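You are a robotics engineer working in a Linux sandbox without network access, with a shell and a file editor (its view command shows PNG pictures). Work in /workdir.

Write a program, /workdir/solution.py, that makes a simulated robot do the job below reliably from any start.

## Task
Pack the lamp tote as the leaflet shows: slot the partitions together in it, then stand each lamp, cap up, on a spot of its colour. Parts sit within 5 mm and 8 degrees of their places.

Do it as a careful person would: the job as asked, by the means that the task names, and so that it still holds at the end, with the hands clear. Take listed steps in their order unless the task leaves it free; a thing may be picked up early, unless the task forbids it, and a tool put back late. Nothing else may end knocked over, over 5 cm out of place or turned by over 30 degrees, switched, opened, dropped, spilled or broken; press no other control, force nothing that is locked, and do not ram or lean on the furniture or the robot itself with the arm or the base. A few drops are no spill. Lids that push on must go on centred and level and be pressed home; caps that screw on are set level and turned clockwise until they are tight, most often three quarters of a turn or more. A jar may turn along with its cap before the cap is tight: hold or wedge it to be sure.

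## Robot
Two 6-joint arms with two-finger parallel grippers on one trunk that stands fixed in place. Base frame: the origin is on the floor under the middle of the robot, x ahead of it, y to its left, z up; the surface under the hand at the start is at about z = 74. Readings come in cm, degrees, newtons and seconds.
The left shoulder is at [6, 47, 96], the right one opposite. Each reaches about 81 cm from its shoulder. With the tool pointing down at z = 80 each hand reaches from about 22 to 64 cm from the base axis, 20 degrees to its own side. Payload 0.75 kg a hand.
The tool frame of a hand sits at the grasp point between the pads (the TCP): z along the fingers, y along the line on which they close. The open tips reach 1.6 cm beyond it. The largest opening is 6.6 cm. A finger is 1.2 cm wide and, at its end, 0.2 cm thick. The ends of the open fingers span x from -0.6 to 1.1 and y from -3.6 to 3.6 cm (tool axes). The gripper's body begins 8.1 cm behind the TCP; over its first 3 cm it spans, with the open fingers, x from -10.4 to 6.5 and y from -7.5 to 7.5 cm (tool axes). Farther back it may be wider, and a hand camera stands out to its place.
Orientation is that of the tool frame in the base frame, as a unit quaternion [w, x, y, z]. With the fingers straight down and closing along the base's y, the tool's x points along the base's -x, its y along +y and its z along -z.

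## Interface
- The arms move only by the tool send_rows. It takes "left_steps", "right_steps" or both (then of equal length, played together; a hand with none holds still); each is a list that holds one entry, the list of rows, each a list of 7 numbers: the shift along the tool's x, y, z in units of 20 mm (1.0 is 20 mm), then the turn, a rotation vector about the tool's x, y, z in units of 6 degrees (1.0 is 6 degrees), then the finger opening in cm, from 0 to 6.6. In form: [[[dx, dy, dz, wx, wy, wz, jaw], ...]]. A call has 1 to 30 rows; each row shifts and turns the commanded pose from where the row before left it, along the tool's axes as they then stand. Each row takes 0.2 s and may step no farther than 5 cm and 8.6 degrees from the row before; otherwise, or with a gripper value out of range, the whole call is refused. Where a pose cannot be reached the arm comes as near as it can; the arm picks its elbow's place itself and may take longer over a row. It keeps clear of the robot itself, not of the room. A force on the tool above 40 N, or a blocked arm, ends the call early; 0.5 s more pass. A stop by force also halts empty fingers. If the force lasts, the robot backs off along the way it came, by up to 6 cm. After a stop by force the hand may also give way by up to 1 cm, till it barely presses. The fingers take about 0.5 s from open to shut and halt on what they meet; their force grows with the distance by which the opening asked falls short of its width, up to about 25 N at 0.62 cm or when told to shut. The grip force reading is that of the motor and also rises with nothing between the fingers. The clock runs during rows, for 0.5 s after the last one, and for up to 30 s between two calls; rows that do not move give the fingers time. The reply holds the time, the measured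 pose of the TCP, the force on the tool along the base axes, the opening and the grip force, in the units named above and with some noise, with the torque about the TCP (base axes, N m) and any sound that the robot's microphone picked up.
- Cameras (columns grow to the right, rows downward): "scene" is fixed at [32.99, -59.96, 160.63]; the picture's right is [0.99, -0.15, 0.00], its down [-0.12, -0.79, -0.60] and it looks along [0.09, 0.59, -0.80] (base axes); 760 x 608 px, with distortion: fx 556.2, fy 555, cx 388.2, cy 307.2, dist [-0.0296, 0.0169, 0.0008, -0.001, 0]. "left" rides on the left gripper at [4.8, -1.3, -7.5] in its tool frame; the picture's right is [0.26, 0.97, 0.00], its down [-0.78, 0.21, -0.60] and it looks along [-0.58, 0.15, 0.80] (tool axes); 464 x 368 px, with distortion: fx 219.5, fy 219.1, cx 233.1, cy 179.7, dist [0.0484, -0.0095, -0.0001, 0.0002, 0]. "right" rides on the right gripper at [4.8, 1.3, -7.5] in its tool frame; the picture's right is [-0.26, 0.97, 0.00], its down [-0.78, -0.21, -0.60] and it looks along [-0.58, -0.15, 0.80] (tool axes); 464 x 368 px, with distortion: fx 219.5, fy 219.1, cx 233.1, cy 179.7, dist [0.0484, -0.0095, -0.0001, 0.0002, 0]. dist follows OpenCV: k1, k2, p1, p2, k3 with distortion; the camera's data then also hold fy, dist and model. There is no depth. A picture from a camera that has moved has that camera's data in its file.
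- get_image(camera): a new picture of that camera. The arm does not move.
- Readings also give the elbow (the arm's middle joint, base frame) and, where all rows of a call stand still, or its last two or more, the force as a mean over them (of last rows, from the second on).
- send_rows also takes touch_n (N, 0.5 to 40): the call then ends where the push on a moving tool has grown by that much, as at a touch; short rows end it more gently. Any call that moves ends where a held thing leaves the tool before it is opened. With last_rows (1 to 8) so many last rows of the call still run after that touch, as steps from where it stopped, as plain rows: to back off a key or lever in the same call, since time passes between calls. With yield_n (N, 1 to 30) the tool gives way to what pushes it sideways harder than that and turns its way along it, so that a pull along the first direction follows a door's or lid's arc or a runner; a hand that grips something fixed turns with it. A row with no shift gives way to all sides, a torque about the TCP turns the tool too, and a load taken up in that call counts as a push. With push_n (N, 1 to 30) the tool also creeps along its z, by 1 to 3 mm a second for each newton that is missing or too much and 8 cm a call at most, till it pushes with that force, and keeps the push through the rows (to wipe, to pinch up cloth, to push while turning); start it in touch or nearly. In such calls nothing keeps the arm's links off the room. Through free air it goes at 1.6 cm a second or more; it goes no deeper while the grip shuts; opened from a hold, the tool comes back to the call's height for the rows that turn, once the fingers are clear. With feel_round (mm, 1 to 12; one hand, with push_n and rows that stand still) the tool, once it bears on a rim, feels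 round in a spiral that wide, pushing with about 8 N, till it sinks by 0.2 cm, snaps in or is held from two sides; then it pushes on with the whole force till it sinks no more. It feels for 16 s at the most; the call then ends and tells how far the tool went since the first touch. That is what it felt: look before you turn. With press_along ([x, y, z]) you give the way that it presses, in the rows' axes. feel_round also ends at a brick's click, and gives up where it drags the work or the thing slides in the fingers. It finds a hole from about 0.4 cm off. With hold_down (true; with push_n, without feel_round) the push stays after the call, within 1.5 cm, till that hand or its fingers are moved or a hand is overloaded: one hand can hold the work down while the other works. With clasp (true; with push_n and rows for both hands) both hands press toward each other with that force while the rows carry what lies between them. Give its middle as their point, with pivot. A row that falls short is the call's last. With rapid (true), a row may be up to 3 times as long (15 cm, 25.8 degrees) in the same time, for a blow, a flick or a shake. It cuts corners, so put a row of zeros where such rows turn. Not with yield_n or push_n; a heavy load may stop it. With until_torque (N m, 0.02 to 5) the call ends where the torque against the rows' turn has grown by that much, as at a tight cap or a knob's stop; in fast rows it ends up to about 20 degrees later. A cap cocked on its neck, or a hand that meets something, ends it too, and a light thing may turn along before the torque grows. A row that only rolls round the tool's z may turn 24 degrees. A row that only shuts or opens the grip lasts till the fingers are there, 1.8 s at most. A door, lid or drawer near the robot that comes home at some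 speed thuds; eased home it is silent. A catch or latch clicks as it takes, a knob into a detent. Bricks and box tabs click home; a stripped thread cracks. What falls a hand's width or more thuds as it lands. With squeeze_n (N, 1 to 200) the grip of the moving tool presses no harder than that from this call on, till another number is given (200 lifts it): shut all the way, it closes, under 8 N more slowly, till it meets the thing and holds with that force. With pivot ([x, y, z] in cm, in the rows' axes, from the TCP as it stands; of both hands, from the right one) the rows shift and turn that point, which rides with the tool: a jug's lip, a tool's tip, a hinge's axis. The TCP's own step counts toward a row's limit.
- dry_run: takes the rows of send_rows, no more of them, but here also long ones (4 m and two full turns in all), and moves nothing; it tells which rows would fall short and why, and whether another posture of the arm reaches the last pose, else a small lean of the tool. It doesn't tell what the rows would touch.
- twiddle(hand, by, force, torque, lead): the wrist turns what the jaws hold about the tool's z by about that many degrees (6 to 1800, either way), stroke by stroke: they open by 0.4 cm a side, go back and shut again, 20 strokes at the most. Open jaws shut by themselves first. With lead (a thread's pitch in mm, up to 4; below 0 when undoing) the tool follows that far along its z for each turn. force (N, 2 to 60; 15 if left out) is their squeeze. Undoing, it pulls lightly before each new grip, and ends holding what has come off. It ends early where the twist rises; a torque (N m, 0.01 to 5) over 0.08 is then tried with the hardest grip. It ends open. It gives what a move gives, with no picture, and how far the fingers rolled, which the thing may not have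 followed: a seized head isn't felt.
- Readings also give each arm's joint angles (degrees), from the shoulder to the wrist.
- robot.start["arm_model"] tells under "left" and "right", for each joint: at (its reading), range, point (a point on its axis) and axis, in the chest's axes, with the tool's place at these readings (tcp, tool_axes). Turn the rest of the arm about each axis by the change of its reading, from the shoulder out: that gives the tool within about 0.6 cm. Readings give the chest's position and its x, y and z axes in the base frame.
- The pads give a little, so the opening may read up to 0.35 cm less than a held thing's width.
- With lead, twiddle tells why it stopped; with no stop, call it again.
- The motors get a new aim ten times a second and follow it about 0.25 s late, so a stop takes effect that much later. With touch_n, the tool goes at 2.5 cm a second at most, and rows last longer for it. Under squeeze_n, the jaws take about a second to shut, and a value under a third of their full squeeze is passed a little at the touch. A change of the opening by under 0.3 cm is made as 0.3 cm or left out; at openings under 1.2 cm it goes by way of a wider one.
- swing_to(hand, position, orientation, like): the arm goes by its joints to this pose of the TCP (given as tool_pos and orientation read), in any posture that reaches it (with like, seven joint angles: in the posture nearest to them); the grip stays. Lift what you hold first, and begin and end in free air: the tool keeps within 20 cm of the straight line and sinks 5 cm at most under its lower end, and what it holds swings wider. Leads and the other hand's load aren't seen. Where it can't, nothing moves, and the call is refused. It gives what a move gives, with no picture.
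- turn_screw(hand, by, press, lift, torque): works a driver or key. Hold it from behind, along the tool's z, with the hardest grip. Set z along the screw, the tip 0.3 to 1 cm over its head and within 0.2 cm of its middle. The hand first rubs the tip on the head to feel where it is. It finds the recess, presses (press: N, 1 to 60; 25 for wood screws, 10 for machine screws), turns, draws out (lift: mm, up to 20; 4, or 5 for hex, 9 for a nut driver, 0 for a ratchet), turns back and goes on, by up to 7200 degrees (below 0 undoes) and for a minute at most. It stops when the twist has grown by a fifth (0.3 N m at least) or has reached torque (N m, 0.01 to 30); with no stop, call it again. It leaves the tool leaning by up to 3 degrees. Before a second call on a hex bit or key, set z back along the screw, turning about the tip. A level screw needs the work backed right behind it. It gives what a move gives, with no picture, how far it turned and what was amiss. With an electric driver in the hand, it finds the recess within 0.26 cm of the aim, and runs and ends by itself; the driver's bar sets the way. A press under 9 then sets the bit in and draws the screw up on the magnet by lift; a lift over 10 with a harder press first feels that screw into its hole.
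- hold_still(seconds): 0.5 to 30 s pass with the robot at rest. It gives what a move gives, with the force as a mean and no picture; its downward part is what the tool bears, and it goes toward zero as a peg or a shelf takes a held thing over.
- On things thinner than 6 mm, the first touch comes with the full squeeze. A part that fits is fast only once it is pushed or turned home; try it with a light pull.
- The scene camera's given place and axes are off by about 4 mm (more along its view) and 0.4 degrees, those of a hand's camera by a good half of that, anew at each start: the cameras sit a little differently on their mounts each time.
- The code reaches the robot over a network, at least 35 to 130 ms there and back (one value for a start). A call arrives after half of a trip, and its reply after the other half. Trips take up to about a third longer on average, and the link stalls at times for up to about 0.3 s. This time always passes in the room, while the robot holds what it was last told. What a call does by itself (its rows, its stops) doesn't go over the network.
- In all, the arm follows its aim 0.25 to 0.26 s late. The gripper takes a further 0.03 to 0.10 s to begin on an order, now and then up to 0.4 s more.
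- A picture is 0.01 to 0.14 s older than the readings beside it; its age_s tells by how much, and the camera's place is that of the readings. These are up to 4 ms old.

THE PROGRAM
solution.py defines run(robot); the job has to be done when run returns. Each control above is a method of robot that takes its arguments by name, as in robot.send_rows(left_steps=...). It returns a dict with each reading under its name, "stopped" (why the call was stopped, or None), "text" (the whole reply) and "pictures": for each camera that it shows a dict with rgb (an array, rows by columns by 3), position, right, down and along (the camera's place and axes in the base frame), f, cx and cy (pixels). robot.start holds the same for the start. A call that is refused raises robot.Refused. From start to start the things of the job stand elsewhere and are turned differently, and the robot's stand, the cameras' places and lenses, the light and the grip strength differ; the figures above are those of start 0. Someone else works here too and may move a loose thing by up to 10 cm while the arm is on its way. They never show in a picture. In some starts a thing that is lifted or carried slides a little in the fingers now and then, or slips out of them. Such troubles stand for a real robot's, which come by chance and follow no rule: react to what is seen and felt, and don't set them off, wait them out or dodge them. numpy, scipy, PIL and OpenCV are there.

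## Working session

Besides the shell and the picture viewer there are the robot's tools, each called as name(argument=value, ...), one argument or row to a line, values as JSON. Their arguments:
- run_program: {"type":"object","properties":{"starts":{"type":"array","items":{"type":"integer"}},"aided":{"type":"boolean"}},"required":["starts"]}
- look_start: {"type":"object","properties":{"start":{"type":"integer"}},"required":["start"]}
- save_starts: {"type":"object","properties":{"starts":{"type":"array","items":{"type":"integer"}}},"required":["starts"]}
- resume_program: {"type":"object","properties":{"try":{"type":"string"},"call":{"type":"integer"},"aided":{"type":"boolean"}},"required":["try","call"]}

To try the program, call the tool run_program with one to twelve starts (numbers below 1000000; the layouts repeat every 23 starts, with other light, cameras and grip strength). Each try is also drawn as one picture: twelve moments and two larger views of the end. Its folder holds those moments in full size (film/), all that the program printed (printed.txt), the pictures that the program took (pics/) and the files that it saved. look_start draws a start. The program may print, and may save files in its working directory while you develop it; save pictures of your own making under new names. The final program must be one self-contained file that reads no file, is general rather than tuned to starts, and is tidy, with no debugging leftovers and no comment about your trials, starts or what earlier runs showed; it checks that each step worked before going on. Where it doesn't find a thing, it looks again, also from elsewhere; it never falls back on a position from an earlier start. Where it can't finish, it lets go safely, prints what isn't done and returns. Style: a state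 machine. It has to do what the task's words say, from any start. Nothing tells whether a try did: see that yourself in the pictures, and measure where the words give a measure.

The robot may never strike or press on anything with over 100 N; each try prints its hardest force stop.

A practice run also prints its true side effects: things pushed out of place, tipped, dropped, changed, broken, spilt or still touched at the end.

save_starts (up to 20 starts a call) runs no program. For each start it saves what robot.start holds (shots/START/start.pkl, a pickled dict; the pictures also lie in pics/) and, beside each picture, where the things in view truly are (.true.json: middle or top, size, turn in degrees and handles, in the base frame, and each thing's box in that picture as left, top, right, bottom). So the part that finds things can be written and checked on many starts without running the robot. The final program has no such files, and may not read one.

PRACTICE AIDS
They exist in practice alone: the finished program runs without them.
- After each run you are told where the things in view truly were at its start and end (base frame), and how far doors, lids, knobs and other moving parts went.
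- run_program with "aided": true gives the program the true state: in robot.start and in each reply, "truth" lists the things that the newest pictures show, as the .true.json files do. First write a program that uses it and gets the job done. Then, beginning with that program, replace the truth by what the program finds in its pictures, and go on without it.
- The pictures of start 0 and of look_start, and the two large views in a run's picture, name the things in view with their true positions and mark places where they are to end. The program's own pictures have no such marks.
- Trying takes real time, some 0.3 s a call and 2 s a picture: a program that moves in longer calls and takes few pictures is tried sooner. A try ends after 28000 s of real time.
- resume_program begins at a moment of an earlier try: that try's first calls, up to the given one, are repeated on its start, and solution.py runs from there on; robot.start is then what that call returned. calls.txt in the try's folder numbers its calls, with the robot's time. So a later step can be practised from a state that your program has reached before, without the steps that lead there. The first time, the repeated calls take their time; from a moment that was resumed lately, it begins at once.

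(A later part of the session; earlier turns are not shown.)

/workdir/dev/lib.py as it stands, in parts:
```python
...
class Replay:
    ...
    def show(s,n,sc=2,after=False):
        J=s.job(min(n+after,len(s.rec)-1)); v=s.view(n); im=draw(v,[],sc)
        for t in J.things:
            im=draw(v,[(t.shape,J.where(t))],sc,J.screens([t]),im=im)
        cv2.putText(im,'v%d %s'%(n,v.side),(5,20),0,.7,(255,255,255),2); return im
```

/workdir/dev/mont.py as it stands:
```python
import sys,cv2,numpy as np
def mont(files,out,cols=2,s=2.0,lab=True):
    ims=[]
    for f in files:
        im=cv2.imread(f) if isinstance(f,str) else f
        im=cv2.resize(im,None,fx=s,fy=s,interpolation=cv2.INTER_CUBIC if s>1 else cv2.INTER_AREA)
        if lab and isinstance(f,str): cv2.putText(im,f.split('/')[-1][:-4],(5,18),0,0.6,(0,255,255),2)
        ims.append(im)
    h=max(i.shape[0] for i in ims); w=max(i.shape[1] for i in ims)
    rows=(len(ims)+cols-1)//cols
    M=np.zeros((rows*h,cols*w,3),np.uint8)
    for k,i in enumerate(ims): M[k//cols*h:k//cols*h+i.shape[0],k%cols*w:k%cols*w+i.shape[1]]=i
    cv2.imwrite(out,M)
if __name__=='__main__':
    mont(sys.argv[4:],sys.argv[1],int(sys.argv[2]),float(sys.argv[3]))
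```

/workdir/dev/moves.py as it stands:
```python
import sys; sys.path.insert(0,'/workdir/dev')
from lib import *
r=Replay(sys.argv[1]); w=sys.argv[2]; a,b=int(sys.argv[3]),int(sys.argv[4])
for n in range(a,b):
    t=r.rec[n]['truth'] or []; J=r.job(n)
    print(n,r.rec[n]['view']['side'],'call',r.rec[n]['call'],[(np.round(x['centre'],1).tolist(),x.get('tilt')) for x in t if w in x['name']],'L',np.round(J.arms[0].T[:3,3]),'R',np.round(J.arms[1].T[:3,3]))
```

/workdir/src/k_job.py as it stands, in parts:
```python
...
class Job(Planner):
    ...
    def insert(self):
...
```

run_program(
  starts=[1,9,20,5,6,7,8,10],
  aided=true,
)

```text
start 1: the program ran to its end; ended at 650 s after 339 calls; force stops 0; side effects: lt white2 on the floor; picture: runs/013_start1/film.png
truly, at the start (base frame, cm): grey lamp tote middle [49.7, 6.6, 76.7], turned -87.0 degrees; long partition middle [61.7, 0.1, 77.3], turned -93.0 degrees; short partition middle [48.4, -18.3, 77.3], turned -9.0 degrees; short partition middle [47.8, -22.3, 77.3], turned -9.0 degrees; short partition middle [47.2, -26.2, 77.3], turned -9.0 degrees; short partition middle [46.6, -30.2, 77.3], turned -9.0 degrees; red reflector lamp middle [74.3, 34.1, 77.8], turned 38.0 degrees; red reflector lamp middle [35.1, -3.9, 77.8], turned 5.0 degrees; yellow reflector lamp middle [43.8, 49.0, 77.8], turned 60.0 degrees; yellow reflector lamp middle [53.3, 46.2, 77.8], turned -83.0 degrees; green reflector lamp middle [32.8, -16.3, 77.8], turned -101.0 degrees; green reflector lamp middle [50.4, 32.3, 77.8], turned 133.0 degrees; blue reflector lamp middle [42.1, 28.7, 77.8], turned -85.0 degrees; blue reflector lamp middle [33.9, 3.0, 77.8], turned -2.0 degrees; white reflector lamp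 middle [66.4, 28.9, 77.8], turned 176.0 degrees; white reflector lamp middle [33.2, 18.4, 77.8], turned -124.0 degrees
truly, at the end (base frame, cm): grey lamp tote middle [36.2, 7.7, 76.7], turned -74.0 degrees; long partition middle [36.3, 7.8, 76.9], turned -74.0 degrees; short partition middle [35.5, 10.5, 76.9], turned 16.0 degrees; short partition middle [37.0, 5.0, 76.9], turned 16.0 degrees; short partition middle [38.5, -0.5, 76.9], turned 15.0 degrees; short partition middle [33.9, 15.9, 76.9], turned 16.0 degrees; red reflector lamp middle [36.0, 19.4, 78.2], turned -80.0 degrees; red reflector lamp middle [30.4, -0.4, 78.3], turned -8.0 degrees; yellow reflector lamp middle [43.8, 49.0, 77.8], turned 60.0 degrees; yellow reflector lamp middle [53.3, 46.2, 77.8], turned -83.0 degrees; green reflector lamp middle [32.8, -16.3, 77.8], turned -101.0 degrees; green reflector lamp middle [50.4, 32.3, 77.8], turned 133.0 degrees; blue reflector lamp middle [42.1, 28.7, 77.8], turned -85.0 degrees; blue reflector lamp middle [28.2, 2.5, 77.9], turned 2.0 degrees; white reflector lamp middle [66.4, 28.9, 77.8], turned 176.0 degrees; white reflector lamp middle [48.9, 14.6, 2.0], turned -90.0 degrees
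Trouble in fetch: the red lamp is not seen in its place
Trouble in fetch: the left arm was stopped: stopped in row 10 (left hand): the held thing left the tool; the commanded pose is now the measured one
Not done: red lamp, yellow lamp, yellow lamp, green lamp, green lamp, blue lamp, blue lamp, white lamp, white lamp
calls 339 pics 121 clock 650.2 cpu 55

start 9: the program ran to its end; ended at 532 s after 282 calls; force stops 0; side effects: lt red2 on the floor; lt green2 on the floor; picture: runs/013_start9/film.png
truly, at the start (base frame, cm): grey lamp tote middle [49.0, -5.9, 76.7], turned 87.0 degrees; long partition middle [62.3, -2.6, 77.3], turned -81.0 degrees; short partition middle [66.9, -30.1, 77.3], turned -24.0 degrees; short partition middle [65.3, -33.7, 77.3], turned -24.0 degrees; short partition middle [63.6, -37.4, 77.3], turned -24.0 degrees; short partition middle [62.0, -41.0, 77.3], turned -24.0 degrees; red reflector lamp middle [56.6, 26.7, 77.8], turned -178.0 degrees; red reflector lamp middle [34.0, -7.0, 77.8], turned 106.0 degrees; yellow reflector lamp middle [54.4, 16.9, 77.8], turned -177.0 degrees; yellow reflector lamp middle [44.3, 23.4, 77.8], turned 145.0 degrees; green reflector lamp middle [38.7, -29.1, 77.8], turned 83.0 degrees; green reflector lamp middle [35.5, 6.1, 77.8], turned -6.0 degrees; blue reflector lamp middle [30.3, 17.5, 77.8], turned -102.0 degrees; blue reflector lamp middle [44.7, -42.8, 77.8], turned -53.0 degrees; white reflector lamp middle [39.8, 35.1, 77.8], turned -78.0 degrees; white reflector lamp middle [62.9, 16.5, 77.8], turned 69.0 degrees
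truly, at the end (base frame, cm): grey lamp tote middle [33.6, -6.9, 76.7], turned 97.0 degrees; long partition middle [33.5, -6.9, 76.9], turned -83.0 degrees; short partition middle [32.6, 1.5, 76.9], turned 6.0 degrees; short partition middle [33.2, -4.1, 76.9], turned 6.0 degrees; short partition middle [33.8, -9.8, 76.9], turned 6.0 degrees; red reflector lamp middle [56.6, 26.7, 77.8], turned -178.0 degrees; yellow reflector lamp middle [54.4, 16.9, 77.8], turned -177.0 degrees; yellow reflector lamp middle [44.9, 25.5, 77.8], turned 152.0 degrees; green reflector lamp middle [38.7, -29.1, 77.8], turned 83.0 degrees; blue reflector lamp middle [30.3, 17.5, 77.8], turned -102.0 degrees; blue reflector lamp middle [44.7, -42.8, 77.8], turned -53.0 degrees; white reflector lamp middle [39.8, 35.1, 77.8], turned -78.0 degrees; white reflector lamp middle [62.9, 16.5, 77.8], turned 69.0 degrees; narrow partition holder middle [43.1, 13.1, 75.1], turned -106.0 degrees; wide partition holder middle [64.6, -35.3, 75.1], turned -25.0 degrees
Trouble in fetch: the red lamp is not seen in its place
Not done: red lamp, red lamp, yellow lamp, yellow lamp, green lamp, green lamp, blue lamp, blue lamp, white lamp, white lamp
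calls 282 pics 109 clock 532.4 cpu 40

start 20: the program ran to its end; ended at 769 s after 425 calls; force stops 0; side effects: lt blue2 on the floor; picture: runs/013_start20/film.png
truly, at the start (base frame, cm): grey lamp tote middle [47.8, -13.5, 76.7], turned -91.0 degrees; long partition middle [65.4, -8.1, 77.3], turned -89.0 degrees; short partition middle [58.4, -40.6, 77.3], turned -37.0 degrees; short partition middle [56.1, -43.8, 77.3], turned -37.0 degrees; short partition middle [53.7, -47.0, 77.3], turned -37.0 degrees; short partition middle [51.3, -50.2, 77.3], turned -37.0 degrees; red reflector lamp middle [34.4, 10.8, 77.8], turned 153.0 degrees; red reflector lamp middle [33.9, -29.2, 77.8], turned 105.0 degrees; yellow reflector lamp middle [35.4, -0.2, 77.8], turned 66.0 degrees; yellow reflector lamp middle [50.2, 9.5, 77.8], turned 142.0 degrees; green reflector lamp middle [33.1, -39.8, 77.8], turned -111.0 degrees; green reflector lamp middle [36.3, 23.1, 77.8], turned -116.0 degrees; blue reflector lamp middle [58.4, 8.8, 77.8], turned -98.0 degrees; blue reflector lamp middle [35.6, -17.8, 77.8], turned 52.0 degrees; white reflector lamp middle [66.2, 20.2, 77.8], turned 132.0 degrees; white reflector lamp middle [48.9, 18.2, 77.8], turned 67.0 degrees
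truly, at the end (base frame, cm): grey lamp tote middle [34.0, -13.5, 76.7], turned -108.0 degrees; long partition middle [34.1, -13.5, 76.9], turned -108.0 degrees; short partition middle [33.2, -16.2, 76.9], turned -18.0 degrees; short partition middle [31.4, -21.7, 76.9], turned -17.0 degrees; short partition middle [36.6, -5.3, 76.9], turned -18.0 degrees; short partition middle [34.9, -10.8, 76.9], turned -18.0 degrees; red reflector lamp middle [34.9, -1.9, 78.2], turned 121.0 degrees; red reflector lamp middle [40.4, -3.4, 78.2], turned -158.0 degrees; yellow reflector lamp middle [38.4, -9.0, 78.2], turned 85.0 degrees; yellow reflector lamp middle [33.2, -7.1, 78.2], turned 124.0 degrees; green reflector lamp middle [36.9, -14.4, 78.2], turned -84.0 degrees; green reflector lamp middle [31.2, -12.6, 78.2], turned -89.0 degrees; blue reflector lamp middle [58.4, 8.8, 77.8], turned -98.0 degrees; white reflector lamp middle [66.2, 20.2, 77.8], turned 132.0 degrees; white reflector lamp middle [48.9, 18.2, 77.8], turned 67.0 degrees; wide partition holder middle [55.1, -45.1, 75.1], turned -36.0 degrees
Trouble in fetch: the red lamp is not seen in its place
Trouble in fetch: the blue lamp is not seen in its place
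Not done: blue lamp, blue lamp, white lamp, white lamp
calls 425 pics 158 clock 769.2 cpu 58

start 5: the program ran to its end; ended at 782 s after 469 calls; force stops 0; side effects: none; picture: runs/013_start5/film.png
truly, at the start (base frame, cm): grey lamp tote middle [37.9, -11.0, 76.7], turned -93.0 degrees; long partition middle [52.0, -12.4, 77.3], turned -77.0 degrees; short partition middle [45.0, -30.0, 77.3], turned 0.0 degrees; short partition middle [45.0, -34.0, 77.3], turned 0.0 degrees; short partition middle [45.0, -38.0, 77.3], turned 0.0 degrees; short partition middle [45.0, -42.0, 77.3], turned 0.0 degrees; red reflector lamp middle [58.8, 25.9, 77.8], turned 15.0 degrees; red reflector lamp middle [59.0, -35.5, 77.8], turned 98.0 degrees; yellow reflector lamp middle [40.0, 25.6, 77.8], turned -130.0 degrees; yellow reflector lamp middle [36.1, 33.6, 77.8], turned 83.0 degrees; green reflector lamp middle [24.2, -20.7, 77.8], turned -162.0 degrees; green reflector lamp middle [50.6, 18.6, 77.8], turned -27.0 degrees; blue reflector lamp middle [22.9, 7.1, 77.8], turned 165.0 degrees; blue reflector lamp middle [25.6, -42.4, 77.8], turned 117.0 degrees; white reflector lamp middle [23.3, 22.6, 77.8], turned 76.0 degrees; white reflector lamp middle [24.6, -1.3, 77.8], turned -86.0 degrees
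truly, at the end (base frame, cm): grey lamp tote middle [38.0, -11.0, 76.7], turned -93.0 degrees; long partition middle [38.1, -11.0, 76.9], turned -93.0 degrees; short partition middle [37.8, -13.9, 76.9], turned -3.0 degrees; short partition middle [37.6, -19.6, 76.9], turned -4.0 degrees; short partition middle [38.2, -8.1, 76.9], turned -3.0 degrees; short partition middle [38.5, -2.4, 76.9], turned 1.0 degrees; red reflector lamp middle [41.6, 0.2, 78.2], turned -19.0 degrees; red reflector lamp middle [35.9, 0.7, 78.2], turned 139.0 degrees; yellow reflector lamp middle [35.6, -5.1, 78.2], turned -133.0 degrees; yellow reflector lamp middle [41.3, -5.4, 78.2], turned -11.0 degrees; green reflector lamp middle [41.1, -11.0, 78.2], turned -166.0 degrees; green reflector lamp middle [35.4, -10.9, 78.2], turned -75.0 degrees; blue reflector lamp middle [34.8, -16.4, 78.2], turned -168.0 degrees; blue reflector lamp middle [40.6, -16.7, 78.2], turned 144.0 degrees; white reflector lamp middle [40.2, -22.6, 78.2], turned 103.0 degrees; white reflector lamp middle [34.7, -22.1, 78.2], turned -104.0 degrees
The tote is packed.
calls 469 pics 169 clock 782.5 cpu 49

start 6: the program ran to its end; ended at 263 s after 144 calls; force stops 0; side effects: none; picture: runs/013_start6/film.png
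truly, at the start (base frame, cm): grey lamp tote middle [49.0, 7.5, 76.7], turned -88.0 degrees; long partition middle [61.6, 10.7, 77.3], turned -89.0 degrees; short partition middle [54.4, -12.3, 77.3], turned 13.0 degrees; short partition middle [55.3, -16.2, 77.3], turned 13.0 degrees; short partition middle [56.2, -20.1, 77.3], turned 13.0 degrees; short partition middle [57.1, -24.0, 77.3], turned 13.0 degrees; red reflector lamp middle [35.4, 39.3, 77.8], turned 29.0 degrees; red reflector lamp middle [41.1, -17.7, 77.8], turned -144.0 degrees; yellow reflector lamp middle [72.4, 31.7, 77.8], turned 87.0 degrees; yellow reflector lamp middle [54.6, 26.8, 77.8], turned -81.0 degrees; green reflector lamp middle [39.2, -37.2, 77.8], turned 48.0 degrees; green reflector lamp middle [70.9, 25.0, 77.8], turned 0.0 degrees; blue reflector lamp middle [43.9, 28.9, 77.8], turned 142.0 degrees; blue reflector lamp middle [37.4, -6.1, 77.8], turned 12.0 degrees; white reflector lamp middle [50.9, 39.7, 77.8], turned -120.0 degrees; white reflector lamp middle [37.8, 18.2, 77.8], turned 76.0 degrees
truly, at the end (base frame, cm): grey lamp tote middle [49.0, 7.4, 76.7], turned -88.0 degrees; long partition middle [49.1, 7.3, 76.9], turned -88.0 degrees; short partition middle [54.4, -12.3, 77.3], turned 13.0 degrees; short partition middle [55.3, -16.2, 77.3], turned 13.0 degrees; short partition middle [56.1, -20.1, 77.3], turned 13.0 degrees; short partition middle [42.1, 49.5, 76.5], turned 0.0 degrees; red reflector lamp middle [41.1, -17.7, 77.8], turned -144.0 degrees; yellow reflector lamp middle [72.4, 31.7, 77.8], turned 87.0 degrees; green reflector lamp middle [39.2, -37.2, 77.8], turned 48.0 degrees; green reflector lamp middle [70.9, 25.0, 77.8], turned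 0.0 degrees; blue reflector lamp middle [43.9, 28.9, 77.8], turned 142.0 degrees; blue reflector lamp middle [37.4, -6.1, 77.8], turned 12.0 degrees; white reflector lamp middle [50.9, 39.7, 77.8], turned -120.0 degrees; white reflector lamp middle [37.8, 18.2, 77.8], turned 76.0 degrees; narrow partition holder middle [62.0, 13.3, 75.1], turned -88.0 degrees; wide partition holder middle [55.7, -18.1, 75.1], turned 13.0 degrees
Trouble in carry: no way on is found for the short partition
Trouble in carry: no way on is found for the short partition
Trouble in carry: no way on is found for the short partition
Trouble in carry: no way on is found for the short partition
Trouble in carry: no way on is found for the short partition
Trouble in carry: no way on is found for the short partition
Trouble in carry: no way on is found for the short partition
Trouble in carry: no way on is found for the short partition
Not done: short partition, short partition, short partition, short partition, red lamp, red lamp, yellow lamp, yellow lamp, green lamp, green lamp, blue lamp, blue lamp, white lamp, white lamp
calls 144 pics 42 clock 263.5 cpu 23

start 7: the program ran to its end; ended at 840 s after 474 calls; force stops 0; side effects: none; picture: runs/013_start7/film.png
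truly, at the start (base frame, cm): grey lamp tote middle [45.6, 2.3, 76.7], turned -81.0 degrees; long partition middle [59.5, 7.3, 77.3], turned -87.0 degrees; short partition middle [56.0, -24.1, 77.3], turned -28.0 degrees; short partition middle [54.2, -27.7, 77.3], turned -28.0 degrees; short partition middle [52.3, -31.2, 77.3], turned -28.0 degrees; short partition middle [50.4, -34.7, 77.3], turned -28.0 degrees; red reflector lamp middle [43.8, 23.7, 77.8], turned 119.0 degrees; red reflector lamp middle [31.5, -3.3, 77.8], turned 159.0 degrees; yellow reflector lamp middle [54.2, 29.1, 77.8], turned 108.0 degrees; yellow reflector lamp middle [34.5, 24.1, 77.8], turned 81.0 degrees; green reflector lamp middle [40.7, -17.4, 77.8], turned -2.0 degrees; green reflector lamp middle [59.8, 41.7, 77.8], turned 68.0 degrees; blue reflector lamp middle [37.5, 38.7, 77.8], turned -157.0 degrees; blue reflector lamp middle [38.1, -27.9, 77.8], turned 64.0 degrees; white reflector lamp middle [51.2, 39.6, 77.8], turned 62.0 degrees; white reflector lamp middle [31.3, 7.6, 77.8], turned 56.0 degrees
truly, at the end (base frame, cm): grey lamp tote middle [45.4, 2.0, 76.7], turned -80.0 degrees; long partition middle [45.4, 1.9, 76.9], turned -80.0 degrees; short partition middle [44.9, 4.8, 76.9], turned 11.0 degrees; short partition middle [43.9, 10.3, 76.9], turned -171.0 degrees; short partition middle [45.9, -0.8, 76.9], turned 9.0 degrees; short partition middle [46.9, -6.5, 76.9], turned 12.0 degrees; red reflector lamp middle [46.2, 13.5, 78.2], turned 23.0 degrees; red reflector lamp middle [40.8, 12.6, 78.2], turned -175.0 degrees; yellow reflector lamp middle [47.3, 8.0, 78.2], turned 88.0 degrees; yellow reflector lamp middle [41.5, 6.8, 78.2], turned 1.0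 degrees; green reflector lamp middle [42.7, 1.6, 78.2], turned 7.0 degrees; green reflector lamp middle [48.2, 2.3, 78.2], turned 32.0 degrees; blue reflector lamp middle [43.4, -4.2, 78.2], turned -117.0 degrees; blue reflector lamp middle [49.0, -3.3, 78.2], turned 132.0 degrees; white reflector lamp middle [44.7, -10.0, 78.2], turned 71.0 degrees; white reflector lamp middle [50.3, -8.5, 78.2], turned 65.0 degrees
The tote is packed.
calls 474 pics 172 clock 840.4 cpu 56

start 8: the program ran to its end; ended at 531 s after 316 calls; force stops 0; side effects: none; picture: runs/013_start8/film.png
truly, at the start (base frame, cm): grey lamp tote middle [39.8, -4.4, 76.7], turned -93.0 degrees; long partition middle [51.4, -1.6, 77.3], turned -92.0 degrees; short partition middle [40.4, -30.6, 77.3], turned -18.0 degrees; short partition middle [39.2, -34.4, 77.3], turned -18.0 degrees; short partition middle [37.9, -38.2, 77.3], turned -18.0 degrees; short partition middle [36.7, -42.0, 77.3], turned -18.0 degrees; red reflector lamp middle [57.5, 12.9, 77.8], turned 64.0 degrees; red reflector lamp middle [25.1, -37.9, 77.8], turned -17.0 degrees; yellow reflector lamp middle [38.0, 35.1, 77.8], turned -144.0 degrees; yellow reflector lamp middle [50.5, 24.0, 77.8], turned -31.0 degrees; green reflector lamp middle [51.0, -43.7, 77.8], turned -174.0 degrees; green reflector lamp middle [29.7, 28.1, 77.8], turned 83.0 degrees; blue reflector lamp middle [23.4, -6.9, 77.8], turned 28.0 degrees; blue reflector lamp middle [24.4, -18.9, 77.8], turned -73.0 degrees; white reflector lamp middle [63.4, 29.8, 77.8], turned 100.0 degrees; white reflector lamp middle [38.4, 18.2, 77.8], turned -31.0 degrees
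truly, at the end (base frame, cm): grey lamp tote middle [40.2, -4.1, 76.7], turned -93.0 degrees; long partition middle [40.2, -4.1, 76.9], turned -93.0 degrees; short partition middle [40.7, 4.4, 76.9], turned -3.0 degrees; short partition middle [40.3, -1.3, 76.9], turned -3.0 degrees; short partition middle [40.1, -6.8, 76.9], turned -4.0 degrees; short partition middle [39.7, -12.7, 76.9], turned -4.0 degrees; red reflector lamp middle [52.2, 15.8, 77.8], turned 65.0 degrees; red reflector lamp middle [38.0, 7.5, 78.2], turned -80.0 degrees; yellow reflector lamp middle [38.0, 35.1, 77.8], turned -144.0 degrees; yellow reflector lamp middle [50.5, 24.0, 77.8], turned -31.0 degrees; green reflector lamp middle [51.0, -43.7, 77.8], turned -174.0 degrees; green reflector lamp middle [29.7, 28.1, 77.8], turned 83.0 degrees; blue reflector lamp middle [23.4, -6.9, 77.8], turned 28.0 degrees; blue reflector lamp middle [24.4, -18.9, 77.8], turned -73.0 degrees; white reflector lamp middle [63.4, 29.8, 77.8], turned 100.0 degrees; white reflector lamp middle [38.4, 18.2, 77.8], turned -31.0 degrees
Trouble in insert: the short partition does not go in
Trouble in insert: the short partition does not go in
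Trouble in insert: the short partition does not go in
Trouble in insert: the short partition does not go in
Traceback (most recent call last):
  File "solution.py", line 2174, in run
    J.execute()
    ~~~~~~~~~^^
  File "solution.py", line 1724, in execute
    state = state()
  File "solution.py", line 2127, in g
    r = f(self, *a, **k)
  File "solution.py", line 1942, in fetch
    T = self.sight(arm, thing, take)
  File "solution.py", line 1933, in sight
    self.doubt(thing)
    ~~~~~~~~~~^^^^^^^
  File "solution.py", line 1758, in doubt
    self.things.remove(thing)
    ~~~~~~~~~~~~~~~~~~^^^^^^^
ValueError: list.remove(x): x not in list

calls 316 pics 112 clock 531.1 cpu 35

start 10: the program ran to its end; ended at 881 s after 480 calls; force stops 0; side effects: none; picture: runs/013_start10/film.png
truly, at the start (base frame, cm): grey lamp tote middle [38.9, -10.5, 76.7], turned -91.0 degrees; long partition middle [53.8, -2.5, 77.3], turned -88.0 degrees; short partition middle [59.8, -30.3, 77.3], turned -16.0 degrees; short partition middle [58.7, -34.2, 77.3], turned -16.0 degrees; short partition middle [57.6, -38.0, 77.3], turned -16.0 degrees; short partition middle [56.5, -41.9, 77.3], turned -16.0 degrees; red reflector lamp middle [27.7, 21.5, 77.8], turned 172.0 degrees; red reflector lamp middle [33.1, -42.1, 77.8], turned -49.0 degrees; yellow reflector lamp middle [58.7, 20.9, 77.8], turned 43.0 degrees; yellow reflector lamp middle [38.9, 23.5, 77.8], turned 120.0 degrees; green reflector lamp middle [40.4, -32.8, 77.8], turned 58.0 degrees; green reflector lamp middle [64.5, 9.3, 77.8], turned 54.0 degrees; blue reflector lamp middle [48.2, 13.4, 77.8], turned -117.0 degrees; blue reflector lamp middle [27.5, -20.4, 77.8], turned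 70.0 degrees; white reflector lamp middle [48.1, 31.6, 77.8], turned -174.0 degrees; white reflector lamp middle [35.0, 11.2, 77.8], turned -38.0 degrees
truly, at the end (base frame, cm): grey lamp tote middle [38.8, -10.5, 76.7], turned -92.0 degrees; long partition middle [38.8, -10.3, 76.9], turned -92.0 degrees; short partition middle [38.7, -13.1, 76.9], turned -8.0 degrees; short partition middle [38.6, -18.9, 76.9], turned 0.0 degrees; short partition middle [39.1, -1.9, 76.9], turned -2.0 degrees; short partition middle [39.0, -7.4, 76.9], turned -4.0 degrees; red reflector lamp middle [36.4, 1.0, 78.2], turned 171.0 degrees; red reflector lamp middle [42.2, 0.7, 78.2], turned -95.0 degrees; yellow reflector lamp middle [41.9, -4.9, 78.2], turned 27.0 degrees; yellow reflector lamp middle [36.4, -4.7, 78.2], turned 133.0 degrees; green reflector lamp middle [41.9, -10.7, 78.2], turned -18.0 degrees; green reflector lamp middle [36.0, -9.8, 78.2], turned 7.0 degrees; blue reflector lamp middle [36.0, -16.4, 78.2], turned -44.0 degrees; blue reflector lamp middle [41.6, -16.3, 78.2], turned -35.0 degrees; white reflector lamp middle [35.6, -21.8, 78.2], turned 109.0 degrees; white reflector lamp middle [41.4, -22.2, 78.2], turned -144.0 degrees
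The tote is packed.
calls 480 pics 181 clock 880.6 cpu 56
```

```bash
cd /workdir; for s in 1 9 20; do echo == $s; sed -n '/^FETCH.*long/,+16p' runs/013_start$s/log.txt | head -22 | cut -c1-160; done
```

```text
== 1
FETCH t=141 call=53 cpu=9 long partition [61.81  0.49 74.8 ] right x -10.2 z 4.0 tilt 40 flip 0 lean 5 cost 1.08 goal [0. 0.]
   v21 right tote True 246/278 [-0.05 -0.08 -0.01 -0.04 -0.06 -0.03] jumps 0 est-true [0.02 0.27 0.  ] dyaw 0.4 tilt 0.0/0
   v21 confirms ['red la', 'narrow'] missing []
   v22 right tote True 118/138 [-0.1  -0.05 -0.11 -0.01 -0.   -0.01] jumps 0 est-true [0.01 0.26 0.  ] dyaw 0.4 tilt 0.0/0
   v22 confirms ['narrow'] missing []
   settle 0.27 -> 0.13 in 2
   settle 0.27 -> 0.27 in 0
   grip right (0, 200) width 0.17 force 33.3
   v[23] load False 21/55 slid [ 0.  0.  0. -0.  0. -0.] w 0.17 est-true [-0.02  0.12 -0.04] dyaw 0.3 tilt 5.2/5
CARRY t=158 call=63 cpu=10
INSERT t=158 call=63 cpu=10 right x -10.4 z 3.9 tilt 40 flip 0 lean 0 cost 0.37
   v24 left tote True 217/223 [-0.   -0.02  0.    0.    0.    0.  ] jumps 1 est-true [0.   0.25 0.  ] dyaw 0.5 tilt 0.0/0
   v25 right tote True 298/381 [-0.04  0.02  0.05 -0.   -0.09 -0.  ] jumps 1 est-true [0.01 0.21 0.  ] dyaw 0.5 tilt 0.0/0
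   v[24, 25] load True 88/126 slid [ 0.91  0.16  0.24 -0.19 -0.04  0.04] w 0.17 est-true [-0.02  0.18  0.03] dyaw 0.3 tilt 1.1/1
CARRY t=166 call=67 cpu=11
INSERT t=166 call=67 cpu=11 right x -10.6 z 3.8 tilt 40 flip 0 lean 0 cost 0.86
   v26 left tote True 121/138 [-0.03 -0.02  0.    0.    0.    0.  ] jumps 2 est-true [0.02 0.22 0.  ] dyaw 0.3 tilt 0.0/0
== 9
FETCH t=148 call=57 cpu=11 long partition [63.05 -2.34 74.8 ] left x -11.4 z 4.0 tilt 30 flip 0 lean 5 cost 1.47 goal [0. 0.]
   v24 left tote True 155/165 [-0.15  0.08  0.11  0.06 -0.1   0.04] jumps 0 est-true [0.74 0.2  0.  ] dyaw 0.3 tilt 0.0/0
   v24 confirms ['wide h', 'narrow'] missing []
   v25 left tote True 102/108 [ 0.02  0.01  0.02  0.03  0.01 -0.02] jumps 0 est-true [0.74 0.2  0.  ] dyaw 0.3 tilt 0.0/0
   v25 confirms ['wide h', 'narrow'] missing []
   settle 0.63 -> 0.08 in 2
   settle 0.58 -> 0.21 in 2
   grip left (0, 200) width 0.18 force 33.3
   v[26] load False 23/34 slid [ 0.  0.  0. -0.  0.  0.] w 0.18 est-true [ 0.91  0.33 -0.17] dyaw 0.6 tilt 4.9/5
CARRY t=168 call=69 cpu=12
INSERT t=168 call=69 cpu=12 left x -11.4 z 4.3 tilt 30 flip 0 lean 0 cost 0.17
   v27 right tote True 164/185 [ 0.02 -0.03  0.    0.    0.    0.04] jumps 1 est-true [0.74 0.24 0.  ] dyaw 0.4 tilt 0.0/0
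   v28 left tote True 193/208 [-0.08  0.05 -0.21 -0.03 -0.01  0.02] jumps 1 est-true [0.73 0.24 0.  ] dyaw 0.3 tilt 0.0/0
   v[27, 28] load True 81/117 slid [-0.85 -0.26 -1.1  -0.06  0.02 -0.13] w 0.18 est-true [0.99 0.28 0.04] dyaw 1.0 tilt 0.4/0
CARRY t=177 call=73 cpu=13
INSERT t=177 call=73 cpu=13 left x -11.4 z 4.2 tilt 30 flip 0 lean 0 cost 0.20
   v29 right tote True 134/153 [-0.   -0.02  0.    0.    0.    0.03] jumps 2 est-true [0.73 0.25 0.  ] dyaw 0.7 tilt 0.0/0
== 20
FETCH t=114 call=48 cpu=9 long partition [65.99 -7.95 74.8 ] right x -11.4 z 3.5 tilt 20 flip 0 lean 15 cost 4.55 goal [0. 0.]
   v21 right tote None 18/18
   v21 confirms ['narrow'] missing []
   v22 right tote None 2/2
   v22 confirms ['narrow'] missing []
   settle 0.71 -> 0.10 in 2
   settle 0.52 -> 0.24 in 2
   grip right (0, 200) width 0.29 force 28.3
   v[23] load True 25/25 slid [-0.08 -0.95  0.04 -0.14  0.01  0.01] w 0.21 est-true [ 0.44 -0.1  -0.07] dyaw 0.2 tilt 14.9/15
CARRY t=134 call=60 cpu=10
INSERT t=134 call=60 cpu=10 right x -11.4 z 3.3 tilt 19 flip 0 lean 0 cost 0.33
   v24 left tote True 168/176 [ 0.03  0.01 -0.    0.    0.    0.04] jumps 1 est-true [ 0.36 -0.04  0.  ] dyaw 0.1 tilt 0.0/0
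   v25 right tote True 98/110 [-0.    0.04  0.06  0.01  0.06  0.  ] jumps 1 est-true [ 0.38 -0.01  0.  ] dyaw 0.1 tilt 0.0/0
   v[24, 25] load True 102/113 slid [ 0.79  0.11  1.22 -0.05 -0.03 -0.07] w 0.21 est-true [ 0.52 -0.06  0.03] dyaw -0.6 tilt 0.3/1
CARRY t=143 call=64 cpu=11
INSERT t=143 call=64 cpu=11 right x -11.4 z 3.3 tilt 19 flip 0 lean 0 cost 1.98
   v26 left tote True 139/139 [ 0.01 -0.02 -0.    0.    0.    0.04] jumps 2 est-true [0.41 0.02 0.  ] dyaw -0.3 tilt 0.0/0
```

View /workdir/runs/013_start9/film.png

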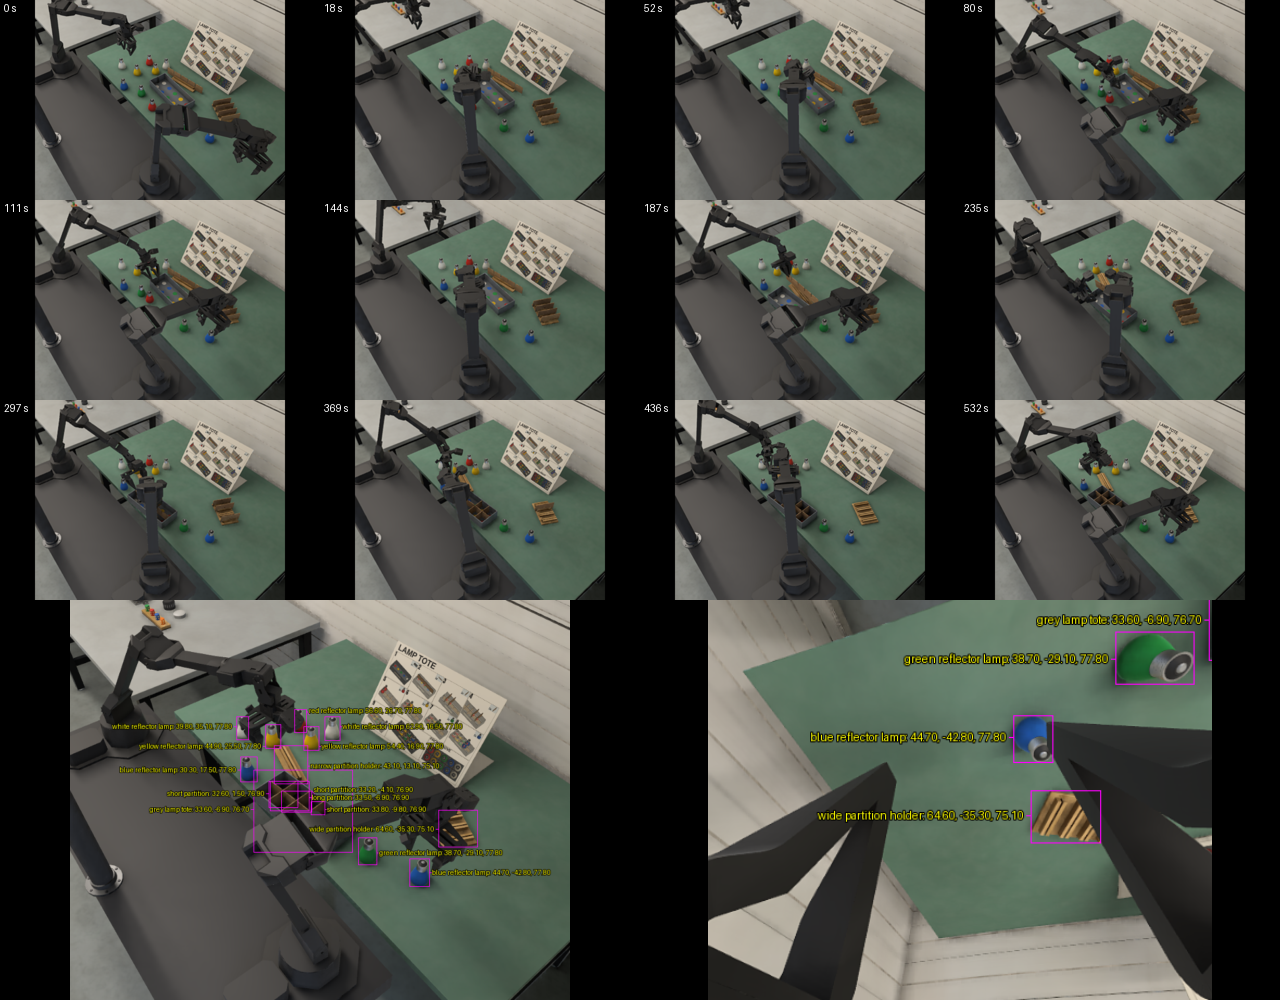

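```bash
cd /workdir; python dev/moves.py 013_start1 narrow 21 36 | cut -c1-120; python dev/moves.py 013_start6 narrow 18 30| cut -c1-120; grep "^FETCH.*long" runs/01[123]*/log.txt | cut -c1-170; python - <<'E'
import sys; sys.path.insert(0,'/workdir/dev')
from lib import *
a,b,c=Replay('013_start1'),Replay('013_start9'),Replay('013_start20')
mont([a.show(23,1.4),a.show(24,1.4),b.show(26,1.4),b.show(27,1.4),c.show(23,1.4),c.show(24,1.4)],'/workdir/tmp/a.png',3,1)
E
```

```text
21 right call 55 [] L [30.  6. 95.] R [ 61. -10.  86.]
22 right call 57 [] L [30.  6. 95.] R [ 61. -10.  82.]
23 right call 63 [] L [30.  6. 95.] R [ 61. -11.  88.]
24 left call 66 [] L [42. 14. 85.] R [51. -4. 88.]
25 right call 67 [] L [42. 14. 85.] R [51. -4. 88.]
26 left call 71 [] L [35. 13. 85.] R [44. -3. 88.]
27 right call 72 [] L [35. 13. 85.] R [44. -3. 88.]
28 right call 76 [] L [33. 35. 98.] R [33. 20. 89.]
29 left call 77 [] L [33. 35. 98.] R [33. 20. 89.]
30 right call 86 [] L [33. 35. 93.] R [33. 16. 92.]
31 left call 87 [] L [33. 35. 93.] R [33. 16. 92.]
32 right call 92 [] L [35. 12. 88.] R [31. -1. 85.]
33 left call 93 [] L [35. 12. 88.] R [31. -1. 85.]
34 right call 100 [] L [35. 12. 84.] R [31. -2. 85.]
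35 left call 101 [] L [35. 12. 84.] R [31. -2. 85.]
18 left call 48 [] L [54. 36. 94.] R [ 54. -34.  94.]
19 left call 50 [] L [28.  8. 95.] R [ 54. -34.  94.]
20 right call 52 [] L [28.  8. 96.] R [ 26. -16.  93.]
21 left call 54 [] L [56.  8. 93.] R [ 26. -16.  93.]
22 left call 56 [] L [62. 17. 85.] R [ 26. -16.  93.]
23 left call 58 [] L [61. 17. 81.] R [ 26. -16.  93.]
24 left call 68 [] L [62. 17. 89.] R [ 26. -16.  93.]
25 right call 71 [([62.0, 13.3, 75.1], 0)] L [49. 14. 88.] R [43. -0. 85.]
26 left call 72 [([62.0, 13.3, 75.1], 0)] L [49. 14. 88.] R [43. -0. 85.]
27 right call 77 [([62.0, 13.3, 75.1], 0)] L [49. 13. 84.] R [43. -0. 85.]
28 left call 78 [([62.0, 13.3, 75.1], 0)] L [49. 13. 84.] R [43. -0. 85.]
29 right call 81 [([62.0, 13.3, 75.1], 0)] L [49. 13. 83.] R [43. -0. 85.]
runs/011_start0/log.txt:FETCH t=125 call=51 cpu=9 long partition [59.17 -0.71 74.8 ] left x -10.2 z 3.5 tilt 20 flip 0 cost 0.48 goal [0. 0.]
runs/012_start1/log.txt:FETCH t=173 call=72 cpu=14 long partition [60.56  0.76 74.8 ] right x -12.6 z 3.5 tilt 30 flip 0 cost 0.49 goal [0. 0.]
runs/012_start1/log.txt:FETCH t=184 call=75 cpu=16 long partition [61.63  0.46 74.8 ] right x -12.6 z 4.0 tilt 50 flip 0 cost 0.47 goal [0. 0.]
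runs/012_start2/log.txt:FETCH t=139 call=51 cpu=9 long partition [59.39 -3.75 74.8 ] right x -10.2 z 3.5 tilt 30 flip 0 cost 0.49 goal [0. 0.]
runs/012_start3/log.txt:FETCH t=171 call=66 cpu=11 long partition [62.39  0.95 74.8 ] left x -10.2 z 3.5 tilt 30 flip 0 cost 0.34 goal [0. 0.]
runs/012_start4/log.txt:FETCH t=131 call=49 cpu=7 long partition [53.41 -4.5  74.8 ] right x -5.4 z 3.5 tilt 10 flip 0 cost 0.35 goal [0. 0.]
runs/013_start1/log.txt:FETCH t=141 call=53 cpu=9 long partition [61.81  0.49 74.8 ] right x -10.2 z 4.0 tilt 40 flip 0 lean 5 cost 1.08 goal [0. 0.]
runs/013_start10/log.txt:FETCH t=177 call=68 cpu=13 long partition [54.16 -1.99 74.8 ] right x -5.4 z 3.5 tilt 20 flip 0 lean 0 cost 0.41 goal [0. 0.]
runs/013_start20/log.txt:FETCH t=114 call=48 cpu=9 long partition [65.99 -7.95 74.8 ] right x -11.4 z 3.5 tilt 20 flip 0 lean 15 cost 4.55 goal [0. 0.]
runs/013_start5/log.txt:FETCH t=132 call=51 cpu=10 long partition [ 51.54 -11.83  74.8 ] right x -0.6 z 3.5 tilt 0 flip 0 lean 0 cost 0.23 goal [0. 0.]
runs/013_start6/log.txt:FETCH t=134 call=54 cpu=11 long partition [61.96 11.32 74.8 ] left x -5.4 z 3.5 tilt 20 flip 0 lean 5 cost 0.96 goal [0. 0.]
runs/013_start7/log.txt:FETCH t=122 call=49 cpu=11 long partition [59.75  6.71 74.8 ] left x -10.2 z 3.5 tilt 20 flip 0 lean 0 cost 0.31 goal [0. 0.]
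runs/013_start8/log.txt:FETCH t=172 call=67 cpu=12 long partition [51.19 -1.59 74.8 ] right x -5.4 z 3.5 tilt 10 flip 0 lean 0 cost 0.25 goal [0. 0.]
runs/013_start9/log.txt:FETCH t=148 call=57 cpu=11 long partition [63.05 -2.34 74.8 ] left x -11.4 z 4.0 tilt 30 flip 0 lean 5 cost 1.47 goal [0. 0.]
```

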